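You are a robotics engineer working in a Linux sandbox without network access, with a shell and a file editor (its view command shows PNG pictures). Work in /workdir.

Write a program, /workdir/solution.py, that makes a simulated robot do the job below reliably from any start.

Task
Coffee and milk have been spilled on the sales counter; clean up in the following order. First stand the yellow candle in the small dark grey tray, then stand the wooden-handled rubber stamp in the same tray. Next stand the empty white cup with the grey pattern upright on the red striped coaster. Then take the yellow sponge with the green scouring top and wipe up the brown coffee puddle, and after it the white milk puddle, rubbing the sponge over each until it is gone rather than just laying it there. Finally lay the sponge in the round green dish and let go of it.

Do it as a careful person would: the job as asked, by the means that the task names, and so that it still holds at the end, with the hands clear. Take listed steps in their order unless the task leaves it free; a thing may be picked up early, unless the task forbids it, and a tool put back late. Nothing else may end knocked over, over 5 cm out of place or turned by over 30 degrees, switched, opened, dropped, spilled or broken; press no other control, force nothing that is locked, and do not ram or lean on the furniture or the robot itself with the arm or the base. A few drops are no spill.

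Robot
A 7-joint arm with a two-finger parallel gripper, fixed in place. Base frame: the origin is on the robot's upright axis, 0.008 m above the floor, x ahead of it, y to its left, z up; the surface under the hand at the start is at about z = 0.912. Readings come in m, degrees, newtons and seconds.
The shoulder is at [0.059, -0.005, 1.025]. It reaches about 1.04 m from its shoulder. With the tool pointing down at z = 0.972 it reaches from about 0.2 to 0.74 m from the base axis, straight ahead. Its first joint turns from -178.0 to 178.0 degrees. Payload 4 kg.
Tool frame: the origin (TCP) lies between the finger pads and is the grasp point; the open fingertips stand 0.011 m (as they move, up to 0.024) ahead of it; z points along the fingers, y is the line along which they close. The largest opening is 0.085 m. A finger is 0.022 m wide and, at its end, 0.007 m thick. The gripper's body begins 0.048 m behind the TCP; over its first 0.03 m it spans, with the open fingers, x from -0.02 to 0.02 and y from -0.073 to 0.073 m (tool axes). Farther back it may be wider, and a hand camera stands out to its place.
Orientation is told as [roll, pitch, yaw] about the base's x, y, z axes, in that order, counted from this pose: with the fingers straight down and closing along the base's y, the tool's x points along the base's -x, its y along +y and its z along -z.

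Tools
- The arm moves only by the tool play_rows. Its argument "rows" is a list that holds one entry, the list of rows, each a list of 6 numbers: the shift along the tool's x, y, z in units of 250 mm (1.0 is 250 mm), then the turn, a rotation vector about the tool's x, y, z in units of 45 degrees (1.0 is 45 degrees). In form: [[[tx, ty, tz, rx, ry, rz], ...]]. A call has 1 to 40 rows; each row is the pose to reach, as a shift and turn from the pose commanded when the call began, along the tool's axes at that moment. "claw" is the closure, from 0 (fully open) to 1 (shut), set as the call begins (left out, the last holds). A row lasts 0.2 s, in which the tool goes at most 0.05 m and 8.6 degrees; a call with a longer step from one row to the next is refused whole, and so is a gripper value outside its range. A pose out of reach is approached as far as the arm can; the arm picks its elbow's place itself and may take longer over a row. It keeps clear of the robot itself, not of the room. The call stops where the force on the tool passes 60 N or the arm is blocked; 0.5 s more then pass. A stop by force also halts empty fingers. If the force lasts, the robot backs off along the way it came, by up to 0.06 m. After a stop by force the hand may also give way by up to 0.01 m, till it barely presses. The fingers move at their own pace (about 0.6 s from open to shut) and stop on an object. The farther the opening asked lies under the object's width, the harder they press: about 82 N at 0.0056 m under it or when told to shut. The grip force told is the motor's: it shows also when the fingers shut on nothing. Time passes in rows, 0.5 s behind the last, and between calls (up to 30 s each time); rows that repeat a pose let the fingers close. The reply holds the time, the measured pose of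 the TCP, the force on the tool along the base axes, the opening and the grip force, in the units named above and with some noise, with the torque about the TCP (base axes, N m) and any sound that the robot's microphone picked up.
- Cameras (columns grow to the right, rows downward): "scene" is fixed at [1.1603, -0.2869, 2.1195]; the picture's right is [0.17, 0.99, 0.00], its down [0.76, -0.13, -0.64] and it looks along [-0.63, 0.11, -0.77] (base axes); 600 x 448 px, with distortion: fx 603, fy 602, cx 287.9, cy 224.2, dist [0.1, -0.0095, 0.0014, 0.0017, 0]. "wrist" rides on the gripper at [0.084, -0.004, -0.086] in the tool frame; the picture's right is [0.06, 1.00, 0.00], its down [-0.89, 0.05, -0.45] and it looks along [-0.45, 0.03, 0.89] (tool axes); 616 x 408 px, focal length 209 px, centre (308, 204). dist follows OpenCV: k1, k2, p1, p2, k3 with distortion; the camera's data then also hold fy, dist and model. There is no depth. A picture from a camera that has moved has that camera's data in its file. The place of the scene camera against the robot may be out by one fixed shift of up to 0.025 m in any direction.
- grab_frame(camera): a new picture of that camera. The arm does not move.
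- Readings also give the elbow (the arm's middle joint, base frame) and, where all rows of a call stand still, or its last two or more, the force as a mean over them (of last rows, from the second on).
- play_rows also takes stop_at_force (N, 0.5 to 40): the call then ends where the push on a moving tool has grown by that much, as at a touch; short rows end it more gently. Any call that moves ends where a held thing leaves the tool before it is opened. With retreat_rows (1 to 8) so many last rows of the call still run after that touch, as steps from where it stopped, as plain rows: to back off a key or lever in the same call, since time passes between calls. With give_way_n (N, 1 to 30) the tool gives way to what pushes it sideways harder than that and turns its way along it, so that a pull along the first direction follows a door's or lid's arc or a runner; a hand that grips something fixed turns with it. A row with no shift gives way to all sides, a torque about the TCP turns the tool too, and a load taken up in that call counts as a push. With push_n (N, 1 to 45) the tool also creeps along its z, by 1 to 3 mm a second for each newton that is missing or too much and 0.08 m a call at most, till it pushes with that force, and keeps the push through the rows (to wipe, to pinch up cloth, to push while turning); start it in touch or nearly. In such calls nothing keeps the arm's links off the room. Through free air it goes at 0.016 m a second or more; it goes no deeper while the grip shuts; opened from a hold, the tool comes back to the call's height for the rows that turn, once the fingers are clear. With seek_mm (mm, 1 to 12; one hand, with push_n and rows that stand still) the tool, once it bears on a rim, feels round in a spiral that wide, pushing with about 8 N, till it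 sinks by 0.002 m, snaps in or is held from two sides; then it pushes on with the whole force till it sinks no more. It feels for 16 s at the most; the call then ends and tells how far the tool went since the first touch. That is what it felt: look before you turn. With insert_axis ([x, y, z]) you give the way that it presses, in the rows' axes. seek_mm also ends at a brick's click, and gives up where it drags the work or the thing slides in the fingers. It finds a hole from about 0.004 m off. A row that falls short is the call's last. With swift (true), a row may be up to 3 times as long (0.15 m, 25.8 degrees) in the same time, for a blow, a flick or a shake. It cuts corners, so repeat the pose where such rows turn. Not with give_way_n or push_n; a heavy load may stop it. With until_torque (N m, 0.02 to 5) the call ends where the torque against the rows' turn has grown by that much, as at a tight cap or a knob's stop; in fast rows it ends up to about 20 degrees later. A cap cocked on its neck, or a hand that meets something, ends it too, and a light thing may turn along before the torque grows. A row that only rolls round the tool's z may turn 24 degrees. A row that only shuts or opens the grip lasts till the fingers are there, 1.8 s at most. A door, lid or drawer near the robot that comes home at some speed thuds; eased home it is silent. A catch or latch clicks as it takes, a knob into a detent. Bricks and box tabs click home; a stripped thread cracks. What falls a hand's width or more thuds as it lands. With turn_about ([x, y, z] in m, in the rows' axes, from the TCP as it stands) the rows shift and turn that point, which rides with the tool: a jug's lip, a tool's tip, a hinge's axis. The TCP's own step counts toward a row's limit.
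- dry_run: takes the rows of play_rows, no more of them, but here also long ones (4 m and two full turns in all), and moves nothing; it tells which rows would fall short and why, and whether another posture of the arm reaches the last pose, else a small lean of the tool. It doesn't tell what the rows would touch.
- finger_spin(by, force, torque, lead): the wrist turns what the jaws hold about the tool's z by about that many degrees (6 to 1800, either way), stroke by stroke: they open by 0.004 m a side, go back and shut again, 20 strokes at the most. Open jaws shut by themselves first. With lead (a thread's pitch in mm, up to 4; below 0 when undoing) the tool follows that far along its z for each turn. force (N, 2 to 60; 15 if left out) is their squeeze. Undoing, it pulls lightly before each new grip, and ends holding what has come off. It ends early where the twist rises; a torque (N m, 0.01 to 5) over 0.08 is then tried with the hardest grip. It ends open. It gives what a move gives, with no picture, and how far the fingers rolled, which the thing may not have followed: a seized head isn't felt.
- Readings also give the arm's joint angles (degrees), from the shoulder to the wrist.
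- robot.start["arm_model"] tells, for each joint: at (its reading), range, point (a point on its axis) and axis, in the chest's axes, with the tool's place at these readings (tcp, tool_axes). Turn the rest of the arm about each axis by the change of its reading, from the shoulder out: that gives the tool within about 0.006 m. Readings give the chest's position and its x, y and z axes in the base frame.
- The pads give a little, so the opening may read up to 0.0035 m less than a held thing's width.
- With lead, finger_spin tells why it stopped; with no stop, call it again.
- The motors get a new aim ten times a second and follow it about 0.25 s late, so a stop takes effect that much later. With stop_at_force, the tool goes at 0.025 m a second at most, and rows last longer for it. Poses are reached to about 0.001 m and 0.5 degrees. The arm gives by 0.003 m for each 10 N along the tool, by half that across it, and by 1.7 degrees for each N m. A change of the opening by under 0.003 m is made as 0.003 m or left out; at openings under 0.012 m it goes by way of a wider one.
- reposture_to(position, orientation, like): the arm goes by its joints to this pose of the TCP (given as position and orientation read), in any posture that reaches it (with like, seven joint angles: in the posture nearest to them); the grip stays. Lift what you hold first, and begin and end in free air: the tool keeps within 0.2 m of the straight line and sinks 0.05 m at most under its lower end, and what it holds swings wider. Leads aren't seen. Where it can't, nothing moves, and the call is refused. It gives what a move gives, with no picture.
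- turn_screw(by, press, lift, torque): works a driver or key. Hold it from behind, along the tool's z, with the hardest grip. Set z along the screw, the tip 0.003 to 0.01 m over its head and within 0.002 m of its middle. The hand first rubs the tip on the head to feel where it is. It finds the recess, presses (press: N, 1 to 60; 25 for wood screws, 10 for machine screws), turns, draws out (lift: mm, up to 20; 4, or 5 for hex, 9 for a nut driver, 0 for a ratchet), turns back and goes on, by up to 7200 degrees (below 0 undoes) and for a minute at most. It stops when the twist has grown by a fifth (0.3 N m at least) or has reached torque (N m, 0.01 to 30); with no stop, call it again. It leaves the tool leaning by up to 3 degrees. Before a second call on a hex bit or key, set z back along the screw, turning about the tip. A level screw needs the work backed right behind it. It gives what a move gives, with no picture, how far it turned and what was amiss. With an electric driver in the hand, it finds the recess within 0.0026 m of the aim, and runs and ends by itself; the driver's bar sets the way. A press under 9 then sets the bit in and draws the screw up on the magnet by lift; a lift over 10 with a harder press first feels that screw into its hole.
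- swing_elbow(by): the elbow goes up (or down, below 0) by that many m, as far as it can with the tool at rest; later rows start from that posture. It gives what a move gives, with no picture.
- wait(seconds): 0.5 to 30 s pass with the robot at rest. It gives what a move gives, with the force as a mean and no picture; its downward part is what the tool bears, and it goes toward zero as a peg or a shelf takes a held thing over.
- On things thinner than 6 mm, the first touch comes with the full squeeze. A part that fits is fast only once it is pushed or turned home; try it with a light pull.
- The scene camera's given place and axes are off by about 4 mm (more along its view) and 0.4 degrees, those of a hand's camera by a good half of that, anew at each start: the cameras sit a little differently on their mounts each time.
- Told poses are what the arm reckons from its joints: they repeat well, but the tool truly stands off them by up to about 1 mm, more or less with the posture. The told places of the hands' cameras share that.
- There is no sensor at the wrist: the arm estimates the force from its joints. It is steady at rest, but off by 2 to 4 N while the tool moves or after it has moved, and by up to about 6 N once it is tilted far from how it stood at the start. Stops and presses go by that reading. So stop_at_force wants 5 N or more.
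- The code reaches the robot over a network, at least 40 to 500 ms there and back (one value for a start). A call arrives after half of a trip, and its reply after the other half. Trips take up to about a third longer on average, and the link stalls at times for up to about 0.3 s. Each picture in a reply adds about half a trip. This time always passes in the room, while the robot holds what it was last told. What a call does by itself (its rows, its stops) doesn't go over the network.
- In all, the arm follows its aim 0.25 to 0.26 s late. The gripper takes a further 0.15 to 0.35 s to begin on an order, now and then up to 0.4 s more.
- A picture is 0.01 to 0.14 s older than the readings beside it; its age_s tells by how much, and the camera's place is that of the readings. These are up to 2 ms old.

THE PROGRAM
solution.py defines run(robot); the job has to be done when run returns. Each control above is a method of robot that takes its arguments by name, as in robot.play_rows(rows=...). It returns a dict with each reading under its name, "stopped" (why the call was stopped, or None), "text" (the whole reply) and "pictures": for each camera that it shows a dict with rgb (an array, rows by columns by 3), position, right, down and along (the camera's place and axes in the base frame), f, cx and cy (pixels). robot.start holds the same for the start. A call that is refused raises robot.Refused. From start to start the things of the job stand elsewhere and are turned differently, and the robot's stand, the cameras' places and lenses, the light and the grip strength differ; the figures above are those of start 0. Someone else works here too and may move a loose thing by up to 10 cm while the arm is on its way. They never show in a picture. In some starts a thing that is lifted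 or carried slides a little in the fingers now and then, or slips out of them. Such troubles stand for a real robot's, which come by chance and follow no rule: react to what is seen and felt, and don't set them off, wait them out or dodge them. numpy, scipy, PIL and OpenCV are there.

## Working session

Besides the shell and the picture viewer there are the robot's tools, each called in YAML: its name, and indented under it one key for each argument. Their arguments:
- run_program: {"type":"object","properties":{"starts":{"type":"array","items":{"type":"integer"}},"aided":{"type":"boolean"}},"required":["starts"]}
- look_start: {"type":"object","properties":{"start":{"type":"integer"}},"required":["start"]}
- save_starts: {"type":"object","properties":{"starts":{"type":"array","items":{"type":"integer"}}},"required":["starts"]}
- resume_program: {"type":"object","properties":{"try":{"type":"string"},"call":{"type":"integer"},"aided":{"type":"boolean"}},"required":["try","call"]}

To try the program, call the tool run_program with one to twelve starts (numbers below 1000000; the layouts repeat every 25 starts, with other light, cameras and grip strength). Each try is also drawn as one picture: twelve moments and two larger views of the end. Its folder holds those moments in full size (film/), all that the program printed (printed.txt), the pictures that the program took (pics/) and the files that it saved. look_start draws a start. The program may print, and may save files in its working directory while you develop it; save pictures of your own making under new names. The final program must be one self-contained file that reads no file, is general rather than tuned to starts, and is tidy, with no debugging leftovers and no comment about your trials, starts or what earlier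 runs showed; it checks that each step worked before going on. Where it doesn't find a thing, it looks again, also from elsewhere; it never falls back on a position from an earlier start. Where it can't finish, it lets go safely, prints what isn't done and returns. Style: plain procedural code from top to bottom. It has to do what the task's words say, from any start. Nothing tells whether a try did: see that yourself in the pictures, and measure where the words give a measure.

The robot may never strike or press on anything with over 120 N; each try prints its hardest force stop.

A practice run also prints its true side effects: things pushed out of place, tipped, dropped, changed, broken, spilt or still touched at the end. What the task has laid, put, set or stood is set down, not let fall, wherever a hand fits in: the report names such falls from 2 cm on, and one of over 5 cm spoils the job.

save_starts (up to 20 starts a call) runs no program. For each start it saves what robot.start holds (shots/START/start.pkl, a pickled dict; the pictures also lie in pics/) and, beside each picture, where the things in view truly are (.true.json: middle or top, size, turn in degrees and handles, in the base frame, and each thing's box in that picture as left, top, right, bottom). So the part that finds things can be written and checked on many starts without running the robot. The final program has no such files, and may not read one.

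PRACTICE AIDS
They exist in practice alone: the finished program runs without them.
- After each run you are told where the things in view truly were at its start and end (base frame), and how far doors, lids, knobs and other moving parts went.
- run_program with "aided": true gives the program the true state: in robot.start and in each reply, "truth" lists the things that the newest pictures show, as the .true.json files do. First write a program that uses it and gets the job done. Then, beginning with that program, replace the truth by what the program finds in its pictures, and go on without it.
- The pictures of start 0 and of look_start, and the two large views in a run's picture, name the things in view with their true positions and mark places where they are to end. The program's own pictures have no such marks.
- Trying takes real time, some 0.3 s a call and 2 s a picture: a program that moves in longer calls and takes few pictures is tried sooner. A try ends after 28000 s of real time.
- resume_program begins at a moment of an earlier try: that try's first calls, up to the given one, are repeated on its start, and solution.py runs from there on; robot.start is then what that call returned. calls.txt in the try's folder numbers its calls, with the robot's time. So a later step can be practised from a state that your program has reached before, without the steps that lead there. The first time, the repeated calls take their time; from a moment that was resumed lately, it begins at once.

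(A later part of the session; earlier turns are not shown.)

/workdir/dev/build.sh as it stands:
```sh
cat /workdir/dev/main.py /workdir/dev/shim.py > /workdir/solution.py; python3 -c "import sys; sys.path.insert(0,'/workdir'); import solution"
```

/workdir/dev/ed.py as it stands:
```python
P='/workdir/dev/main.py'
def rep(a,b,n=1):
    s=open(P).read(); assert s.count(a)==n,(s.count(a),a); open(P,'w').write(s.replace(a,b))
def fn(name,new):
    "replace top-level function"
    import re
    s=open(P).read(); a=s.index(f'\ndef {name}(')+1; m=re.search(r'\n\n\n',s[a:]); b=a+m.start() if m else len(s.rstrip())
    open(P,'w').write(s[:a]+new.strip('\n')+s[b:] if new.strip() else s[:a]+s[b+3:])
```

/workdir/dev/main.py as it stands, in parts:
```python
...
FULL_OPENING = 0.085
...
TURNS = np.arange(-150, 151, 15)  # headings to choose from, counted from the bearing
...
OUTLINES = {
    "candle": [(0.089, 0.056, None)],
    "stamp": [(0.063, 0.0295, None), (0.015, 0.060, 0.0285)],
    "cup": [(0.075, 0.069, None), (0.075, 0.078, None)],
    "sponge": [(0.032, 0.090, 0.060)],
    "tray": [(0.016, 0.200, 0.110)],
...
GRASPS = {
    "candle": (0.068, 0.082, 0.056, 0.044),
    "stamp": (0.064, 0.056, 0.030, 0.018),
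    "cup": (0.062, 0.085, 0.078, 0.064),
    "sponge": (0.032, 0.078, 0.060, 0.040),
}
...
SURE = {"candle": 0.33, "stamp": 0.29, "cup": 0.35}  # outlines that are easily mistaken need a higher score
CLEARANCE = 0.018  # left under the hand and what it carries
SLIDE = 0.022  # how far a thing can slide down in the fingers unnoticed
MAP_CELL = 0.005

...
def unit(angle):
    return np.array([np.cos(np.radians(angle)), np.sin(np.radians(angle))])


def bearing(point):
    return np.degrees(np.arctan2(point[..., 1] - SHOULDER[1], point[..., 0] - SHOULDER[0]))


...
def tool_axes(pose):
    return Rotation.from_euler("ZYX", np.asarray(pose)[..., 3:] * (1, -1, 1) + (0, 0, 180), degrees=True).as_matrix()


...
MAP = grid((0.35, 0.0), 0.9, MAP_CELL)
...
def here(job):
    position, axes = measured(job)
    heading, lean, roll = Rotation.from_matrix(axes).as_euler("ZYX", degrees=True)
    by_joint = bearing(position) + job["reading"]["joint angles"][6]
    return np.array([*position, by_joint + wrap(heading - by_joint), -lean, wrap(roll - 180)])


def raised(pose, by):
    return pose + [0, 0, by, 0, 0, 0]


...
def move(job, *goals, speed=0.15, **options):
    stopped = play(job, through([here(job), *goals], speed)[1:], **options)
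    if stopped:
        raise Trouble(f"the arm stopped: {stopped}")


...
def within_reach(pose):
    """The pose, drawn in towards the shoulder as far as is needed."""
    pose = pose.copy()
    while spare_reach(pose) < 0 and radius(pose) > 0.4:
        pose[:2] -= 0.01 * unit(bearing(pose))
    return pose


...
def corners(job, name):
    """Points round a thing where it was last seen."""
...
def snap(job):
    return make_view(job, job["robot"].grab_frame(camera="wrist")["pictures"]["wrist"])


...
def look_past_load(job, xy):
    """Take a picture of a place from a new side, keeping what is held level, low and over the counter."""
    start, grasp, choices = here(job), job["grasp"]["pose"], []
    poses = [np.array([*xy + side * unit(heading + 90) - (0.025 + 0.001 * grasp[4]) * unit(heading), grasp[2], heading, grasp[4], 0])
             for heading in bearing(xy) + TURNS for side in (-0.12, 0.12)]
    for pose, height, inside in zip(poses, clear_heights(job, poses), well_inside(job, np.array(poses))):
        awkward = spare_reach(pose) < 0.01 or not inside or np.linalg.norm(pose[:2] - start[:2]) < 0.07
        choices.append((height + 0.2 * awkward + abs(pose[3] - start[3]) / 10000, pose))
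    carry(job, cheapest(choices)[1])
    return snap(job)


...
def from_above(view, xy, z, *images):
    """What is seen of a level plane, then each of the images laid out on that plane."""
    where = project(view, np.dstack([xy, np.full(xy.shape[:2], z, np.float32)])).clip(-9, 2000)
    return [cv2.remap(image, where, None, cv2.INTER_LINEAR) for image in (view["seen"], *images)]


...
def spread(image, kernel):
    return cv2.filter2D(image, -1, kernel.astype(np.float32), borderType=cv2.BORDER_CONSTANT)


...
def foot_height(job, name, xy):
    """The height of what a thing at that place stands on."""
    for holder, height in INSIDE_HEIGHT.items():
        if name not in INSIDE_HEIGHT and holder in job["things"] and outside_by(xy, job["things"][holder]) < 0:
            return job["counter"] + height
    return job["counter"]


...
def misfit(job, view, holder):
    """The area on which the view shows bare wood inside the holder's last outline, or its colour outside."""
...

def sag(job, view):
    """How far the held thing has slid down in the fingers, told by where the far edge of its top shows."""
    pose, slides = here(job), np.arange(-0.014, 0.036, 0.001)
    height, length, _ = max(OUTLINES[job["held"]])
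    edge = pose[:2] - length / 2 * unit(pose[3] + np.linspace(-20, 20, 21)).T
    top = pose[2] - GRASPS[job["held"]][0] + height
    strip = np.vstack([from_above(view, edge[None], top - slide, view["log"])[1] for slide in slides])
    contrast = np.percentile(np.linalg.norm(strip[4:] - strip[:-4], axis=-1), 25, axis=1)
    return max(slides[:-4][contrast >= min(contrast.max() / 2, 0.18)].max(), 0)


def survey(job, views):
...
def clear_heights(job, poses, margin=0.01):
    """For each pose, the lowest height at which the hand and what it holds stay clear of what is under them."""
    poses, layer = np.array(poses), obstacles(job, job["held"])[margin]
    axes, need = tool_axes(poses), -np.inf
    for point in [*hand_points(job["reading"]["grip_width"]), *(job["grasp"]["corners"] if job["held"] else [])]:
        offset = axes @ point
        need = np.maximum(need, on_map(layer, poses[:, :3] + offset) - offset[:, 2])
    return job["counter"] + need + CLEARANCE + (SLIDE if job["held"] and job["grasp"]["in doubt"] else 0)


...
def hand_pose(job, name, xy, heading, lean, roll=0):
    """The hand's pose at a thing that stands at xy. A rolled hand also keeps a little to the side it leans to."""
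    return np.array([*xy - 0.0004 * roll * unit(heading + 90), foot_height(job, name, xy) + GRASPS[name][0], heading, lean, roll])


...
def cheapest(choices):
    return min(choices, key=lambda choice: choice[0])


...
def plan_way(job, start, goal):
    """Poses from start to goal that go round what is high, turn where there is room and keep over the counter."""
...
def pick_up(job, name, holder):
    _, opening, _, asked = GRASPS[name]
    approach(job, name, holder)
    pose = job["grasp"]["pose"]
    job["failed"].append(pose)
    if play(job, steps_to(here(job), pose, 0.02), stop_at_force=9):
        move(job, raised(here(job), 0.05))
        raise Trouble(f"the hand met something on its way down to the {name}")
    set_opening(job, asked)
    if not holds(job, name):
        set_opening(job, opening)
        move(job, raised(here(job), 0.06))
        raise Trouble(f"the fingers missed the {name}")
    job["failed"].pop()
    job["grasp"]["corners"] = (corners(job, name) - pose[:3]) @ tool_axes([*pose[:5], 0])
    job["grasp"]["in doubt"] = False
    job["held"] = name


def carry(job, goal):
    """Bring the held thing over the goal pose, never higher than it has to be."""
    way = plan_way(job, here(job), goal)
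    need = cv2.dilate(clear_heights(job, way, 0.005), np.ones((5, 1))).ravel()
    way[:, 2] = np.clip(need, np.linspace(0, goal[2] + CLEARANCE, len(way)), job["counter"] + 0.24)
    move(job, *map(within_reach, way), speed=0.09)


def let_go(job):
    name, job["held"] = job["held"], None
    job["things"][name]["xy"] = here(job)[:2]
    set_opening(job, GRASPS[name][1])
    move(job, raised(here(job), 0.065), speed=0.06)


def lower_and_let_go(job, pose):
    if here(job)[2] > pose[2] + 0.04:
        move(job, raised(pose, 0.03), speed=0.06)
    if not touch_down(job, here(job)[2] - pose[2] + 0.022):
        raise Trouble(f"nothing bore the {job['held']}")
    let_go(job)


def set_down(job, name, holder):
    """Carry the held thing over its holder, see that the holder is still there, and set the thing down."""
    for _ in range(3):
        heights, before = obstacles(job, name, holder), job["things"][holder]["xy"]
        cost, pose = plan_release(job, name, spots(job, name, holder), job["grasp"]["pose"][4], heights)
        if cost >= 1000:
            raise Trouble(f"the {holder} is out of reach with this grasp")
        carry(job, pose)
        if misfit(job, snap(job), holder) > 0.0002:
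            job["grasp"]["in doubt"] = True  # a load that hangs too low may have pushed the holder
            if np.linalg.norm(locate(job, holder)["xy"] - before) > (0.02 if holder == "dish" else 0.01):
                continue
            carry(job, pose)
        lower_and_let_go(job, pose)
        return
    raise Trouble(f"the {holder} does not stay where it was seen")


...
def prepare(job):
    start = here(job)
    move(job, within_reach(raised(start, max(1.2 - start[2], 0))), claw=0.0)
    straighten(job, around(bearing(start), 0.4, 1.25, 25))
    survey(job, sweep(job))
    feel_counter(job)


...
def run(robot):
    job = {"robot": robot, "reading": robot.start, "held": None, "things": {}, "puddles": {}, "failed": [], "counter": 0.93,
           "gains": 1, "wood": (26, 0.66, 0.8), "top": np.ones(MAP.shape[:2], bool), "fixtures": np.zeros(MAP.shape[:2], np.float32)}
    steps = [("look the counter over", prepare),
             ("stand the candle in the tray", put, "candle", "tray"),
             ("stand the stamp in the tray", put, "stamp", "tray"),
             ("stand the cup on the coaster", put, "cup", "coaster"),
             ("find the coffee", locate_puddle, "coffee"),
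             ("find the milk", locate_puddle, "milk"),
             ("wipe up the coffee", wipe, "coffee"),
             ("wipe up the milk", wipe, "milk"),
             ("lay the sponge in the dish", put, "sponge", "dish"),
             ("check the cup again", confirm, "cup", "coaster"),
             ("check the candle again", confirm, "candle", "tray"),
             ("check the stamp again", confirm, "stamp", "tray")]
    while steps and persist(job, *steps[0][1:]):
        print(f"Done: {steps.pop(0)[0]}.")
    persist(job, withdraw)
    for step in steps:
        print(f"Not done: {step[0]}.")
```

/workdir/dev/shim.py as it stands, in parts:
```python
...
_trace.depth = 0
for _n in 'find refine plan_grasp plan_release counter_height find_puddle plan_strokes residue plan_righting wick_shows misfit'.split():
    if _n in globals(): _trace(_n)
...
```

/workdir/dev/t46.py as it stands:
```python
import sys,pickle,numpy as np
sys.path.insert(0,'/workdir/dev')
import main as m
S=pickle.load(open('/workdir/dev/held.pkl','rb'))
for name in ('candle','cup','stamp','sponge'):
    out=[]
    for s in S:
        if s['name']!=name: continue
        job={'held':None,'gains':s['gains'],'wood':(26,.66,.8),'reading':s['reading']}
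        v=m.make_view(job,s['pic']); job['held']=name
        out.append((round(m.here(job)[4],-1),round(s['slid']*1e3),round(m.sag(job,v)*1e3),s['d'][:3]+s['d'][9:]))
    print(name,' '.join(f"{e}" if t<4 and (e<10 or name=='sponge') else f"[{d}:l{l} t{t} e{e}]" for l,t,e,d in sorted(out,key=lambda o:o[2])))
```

```bash
cd /workdir/dev && cat > e3.py <<'EOF'
from ed import *
fn('sag','''def sag(job, view):
    """How far the held thing has slid down in the fingers, told by where the far edge of its top shows."""
    pose, slides = here(job), np.arange(-0.016, 0.042, 0.001)
    height, length, _ = max(OUTLINES[job["held"]])
    edge = pose[:2] - length / 2 * unit(pose[3] + np.linspace(-24, 24, 25)).T
    top = pose[2] - GRASPS[job["held"]][0] + height
    strip = np.vstack([from_above(view, edge[None], top - slide, view["log"])[1] for slide in slides])
    contrast = np.linalg.norm(strip[3:] - strip[:-3], axis=-1)
    sharpness = np.percentile(contrast[:-3] - contrast[3:], 25, axis=1)
    return slides[:-6][sharpness >= min(sharpness.max() / 2, 0.12)].max(initial=0)
''')
fn('carry','''def carry(job, goal):
    """Bring the held thing over the goal pose, never higher than it has to be, and take a picture there.

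    Before it passes over anything, see whether it has slid down in the fingers, and lift it by as much.
    """
    grasp, way = job["grasp"], plan_way(job, here(job), goal)
    need = clear_heights(job, way, 0.005)
    least = np.linspace(0, goal[2] + CLEARANCE, len(way))
    way[:, 2] = np.clip(cv2.dilate(need, np.ones((5, 1))).ravel(), least, job["counter"] + 0.24)
    stops = [0, *np.flatnonzero(np.diff(need) > 0.005), len(way) - 1]
    for first, last in zip(stops, stops[1:]):
        move(job, *[within_reach(raised(pose, grasp["sag"])) for pose in way[first:last + 1]], speed=0.09)
        view = snap(job)
        if "then" not in grasp:
            grasp["sag"] = sag(job, view)
    return view
''')
rep('''    carry(job, cheapest(choices)[1])
    return snap(job)
''','''    return carry(job, cheapest(choices)[1])
''')
rep('''        carry(job, pose)
        if misfit(job, snap(job), holder) > 0.0002:
            job["grasp"]["in doubt"] = True  # a load that hangs too low may have pushed the holder
''','''        if misfit(job, carry(job, pose), holder) > 0.0002:
            job["grasp"]["clearance"] = WARY_CLEARANCE
''')
rep('''    job["grasp"]["corners"] = (corners(job, name) - pose[:3]) @ tool_axes([*pose[:5], 0])
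    job["grasp"]["in doubt"] = False
''','''    job["grasp"].update(corners=(corners(job, name) - pose[:3]) @ tool_axes([*pose[:5], 0]), sag=0, clearance=CLEARANCE)
''')
rep('''        job["grasp"]["in doubt"] = True
''','''        job["grasp"]["clearance"] = WARY_CLEARANCE
''')
rep('''need + CLEARANCE + (SLIDE if job["held"] and job["grasp"]["in doubt"] else 0)''','''need + (job["grasp"]["clearance"] if job["held"] else CLEARANCE)''')
rep('''CLEARANCE = 0.018  # left under the hand and what it carries
SLIDE = 0.022  # how far a thing can slide down in the fingers unnoticed
''','''CLEARANCE = 0.02  # left under the hand and what it carries
WARY_CLEARANCE = 0.035  # the same once things are not where they were seen
''')
rep('''    if here(job)[2] > pose[2] + 0.04:
        move(job, raised(pose, 0.03), speed=0.06)
''','''    near = raised(pose, 0.03 + job["grasp"]["sag"])
    if here(job)[2] > near[2] + 0.01:
        move(job, near, speed=0.06)
''')
rep('''    start = here(job)
    move(job, within_reach(raised(start, max(1.2 - start[2], 0))), claw=0.0)
''','''    """Begin with a blank map, rise, and look the counter over."""
    job.update(things={}, puddles={}, top=np.ones(MAP.shape[:2], bool), fixtures=np.zeros(MAP.shape[:2], np.float32))
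    start = here(job)
    move(job, within_reach(raised(start, max(1.2 - start[2], 0))), claw=0.0)
''')
rep('''    job = {"robot": robot, "reading": robot.start, "held": None, "things": {}, "puddles": {}, "failed": [], "counter": 0.93,
           "gains": 1, "wood": (26, 0.66, 0.8), "top": np.ones(MAP.shape[:2], bool), "fixtures": np.zeros(MAP.shape[:2], np.float32)}
''','''    job = {"robot": robot, "reading": robot.start, "held": None, "failed": [], "counter": 0.93, "gains": 1,
           "wood": (26, 0.66, 0.8)}
''')
EOF
python3 e3.py; sed -i 's/wick_shows misfit/wick_shows misfit sag/' shim.py; awk 'length>120{print FILENAME":"FNR": "$0}' main.py; cat inject.py
```

```text
main.py:257:     job["reading"] = job["robot"].play_rows(rows=[[[0.0] * 6] * 4], claw=float(np.clip(1 - opening / FULL_OPENING, 0, 1)))
main.py:352:     poses = [np.array([*xy + side * unit(heading + 90) - (0.025 + 0.001 * grasp[4]) * unit(heading), grasp[2], heading, grasp[4], 0])
main.py:443:                 shown = spread(edges[..., 0], part * np.cos(2 * normal)) + spread(edges[..., 1], part * np.sin(2 * normal))
main.py:495:     return {"shape": name, "xy": xy[at].astype(float), "yaw": yaw, "scale": scale if name == "tray" else 1.0, "score": score}
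main.py:644:     wrong = cv2.morphologyEx(seen * np.where(distance < -0.005, wood * (1 - own), own * (1 - wood) * beside), cv2.MORPH_OPEN, np.ones((4, 4)))
main.py:731:     cramped += (3 + cramped) * sum(np.all(np.abs(pose - failed) < (0.01, 0.01, 0.01, 25, 5, 3)) for failed in job["failed"])
main.py:737:     return np.array([*xy - 0.0004 * roll * unit(heading + 90), foot_height(job, name, xy) + GRASPS[name][0], heading, lean, roll])
main.py:792:     poses = [(rank, hand_pose(job, name, xy, bearing(xy) + turn, lean)) for rank, xy in enumerate(places) for turn in TURNS]
main.py:832:     choices = [(cost + upright[lean][0], pose, raised(upright[lean][1], -0.004)) for cost, pose, lean in grasps if lean in upright]
main.py:847:     shifts = [(way, np.append(0.035 * unit(way + off), 0)) for way in sponge["yaw"] + np.array([-90, 90]) for off in (0, -20, 20)]

_carry=carry; _left={'candle':1,'stamp':1,'cup':1,'sponge':2}; _rng=[]
def carry(job,goal):
    if not _rng: _rng.append(np.random.default_rng(int(job['counter']*1e5)))
    n=job['held']
    if _left[n]==0 or (n=='sponge' and _rng[0].random()<.5): return _carry(job,goal)
    _left[n]-=1; g=globals(); real=g['move']
    def mv(job,*way,**k):
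        j=int(_rng[0].integers(3,max(len(way)-3,4))); real(job,*way[:j],**k)
        print('inject',n,j,len(way),np.round(here(job),3))
        real(job,*way[j:j+3],**k,claw=0.0); real(job,here(job)); real(job,here(job))
    g['move']=mv
    try: _carry(job,goal)
    finally: g['move']=real
```

```bash
cd /workdir/dev && cat > e4.py <<'EOF'
from ed import *
rep('''    job["reading"] = job["robot"].play_rows(rows=[[[0.0] * 6] * 4], claw=float(np.clip(1 - opening / FULL_OPENING, 0, 1)))
''','''    claw = float(np.clip(1 - opening / FULL_OPENING, 0, 1))
    job["reading"] = job["robot"].play_rows(rows=[[[0.0] * 6] * 4], claw=claw)
''')
rep('''    poses = [np.array([*xy + side * unit(heading + 90) - (0.025 + 0.001 * grasp[4]) * unit(heading), grasp[2], heading, grasp[4], 0])
''','''    back = 0.025 + 0.001 * grasp[4]
    poses = [np.array([*xy + side * unit(heading + 90) - back * unit(heading), grasp[2], heading, grasp[4], 0])
''')
rep('''                shown = spread(edges[..., 0], part * np.cos(2 * normal)) + spread(edges[..., 1], part * np.sin(2 * normal))
''','''                shown = spread(edges[..., 0], part * np.cos(2 * normal))
                shown += spread(edges[..., 1], part * np.sin(2 * normal))
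''')
rep('''    return {"shape": name, "xy": xy[at].astype(float), "yaw": yaw, "scale": scale if name == "tray" else 1.0, "score": score}
''','''    scale = scale if name == "tray" else 1.0
    return {"shape": name, "xy": xy[at].astype(float), "yaw": yaw, "scale": scale, "score": score}
''')
rep('''    wrong = cv2.morphologyEx(seen * np.where(distance < -0.005, wood * (1 - own), own * (1 - wood) * beside), cv2.MORPH_OPEN, np.ones((4, 4)))
    return wrong.sum() * 0.002 ** 2
''','''    wrong = seen * np.where(distance < -0.005, wood * (1 - own), own * (1 - wood) * beside)
    return cv2.morphologyEx(wrong, cv2.MORPH_OPEN, np.ones((4, 4))).sum() * 0.002 ** 2
''')
rep('''    cramped += (3 + cramped) * sum(np.all(np.abs(pose - failed) < (0.01, 0.01, 0.01, 25, 5, 3)) for failed in job["failed"])
''','''    failures = sum(np.all(np.abs(pose - failed) < (0.01, 0.01, 0.01, 25, 5, 3)) for failed in job["failed"])
    cramped += (3 + cramped) * failures
''')
rep('''    return np.array([*xy - 0.0004 * roll * unit(heading + 90), foot_height(job, name, xy) + GRASPS[name][0], heading, lean, roll])
''','''    height = foot_height(job, name, xy) + GRASPS[name][0]
    return np.array([*xy - 0.0004 * roll * unit(heading + 90), height, heading, lean, roll])
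''')
rep('''    poses = [(rank, hand_pose(job, name, xy, bearing(xy) + turn, lean)) for rank, xy in enumerate(places) for turn in TURNS]
''','''    poses = [(rank, hand_pose(job, name, xy, bearing(xy) + turn, lean))
             for rank, xy in enumerate(places) for turn in TURNS]
''')
rep('''    choices = [(cost + upright[lean][0], pose, raised(upright[lean][1], -0.004)) for cost, pose, lean in grasps if lean in upright]
''','''    choices = [(cost + upright[lean][0], pose, raised(upright[lean][1], -0.004))
               for cost, pose, lean in grasps if lean in upright]
''')
rep('''    shifts = [(way, np.append(0.035 * unit(way + off), 0)) for way in sponge["yaw"] + np.array([-90, 90]) for off in (0, -20, 20)]
''','''    shifts = [(way, np.append(0.035 * unit(way + off), 0))
              for way in sponge["yaw"] + np.array([-90, 90]) for off in (0, -20, 20)]
''')
EOF
python3 e4.py; awk 'length>120' main.py; sh build.sh; python3 -m pyflakes main.py 2>&1 | head; python3 t46.py | cut -c1-60
```

```text
python3.13: No module named pyflakes
candle 0 0 0 0 0 0 0 0 0 0 0 1 1 1 1 1 2 2 2 2 3 3 3 3 4 5 [
cup 0 0 0 0 0 0 0 0 0 1 1 2 2 2 2 2 3 3 3 3 3 4 4 4 4 5 5 5 
stamp 0 0 0 0 0 0 0 0 0 0 0 0 0 0 0 0 0 0 0 0 0 0 0 0 0 0 0 
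sponge 0 0 0 0 0 2 3 3 4 4 4 5 5 6 6 6 6 7 7 7 7 7 8 8 8 8 8
```

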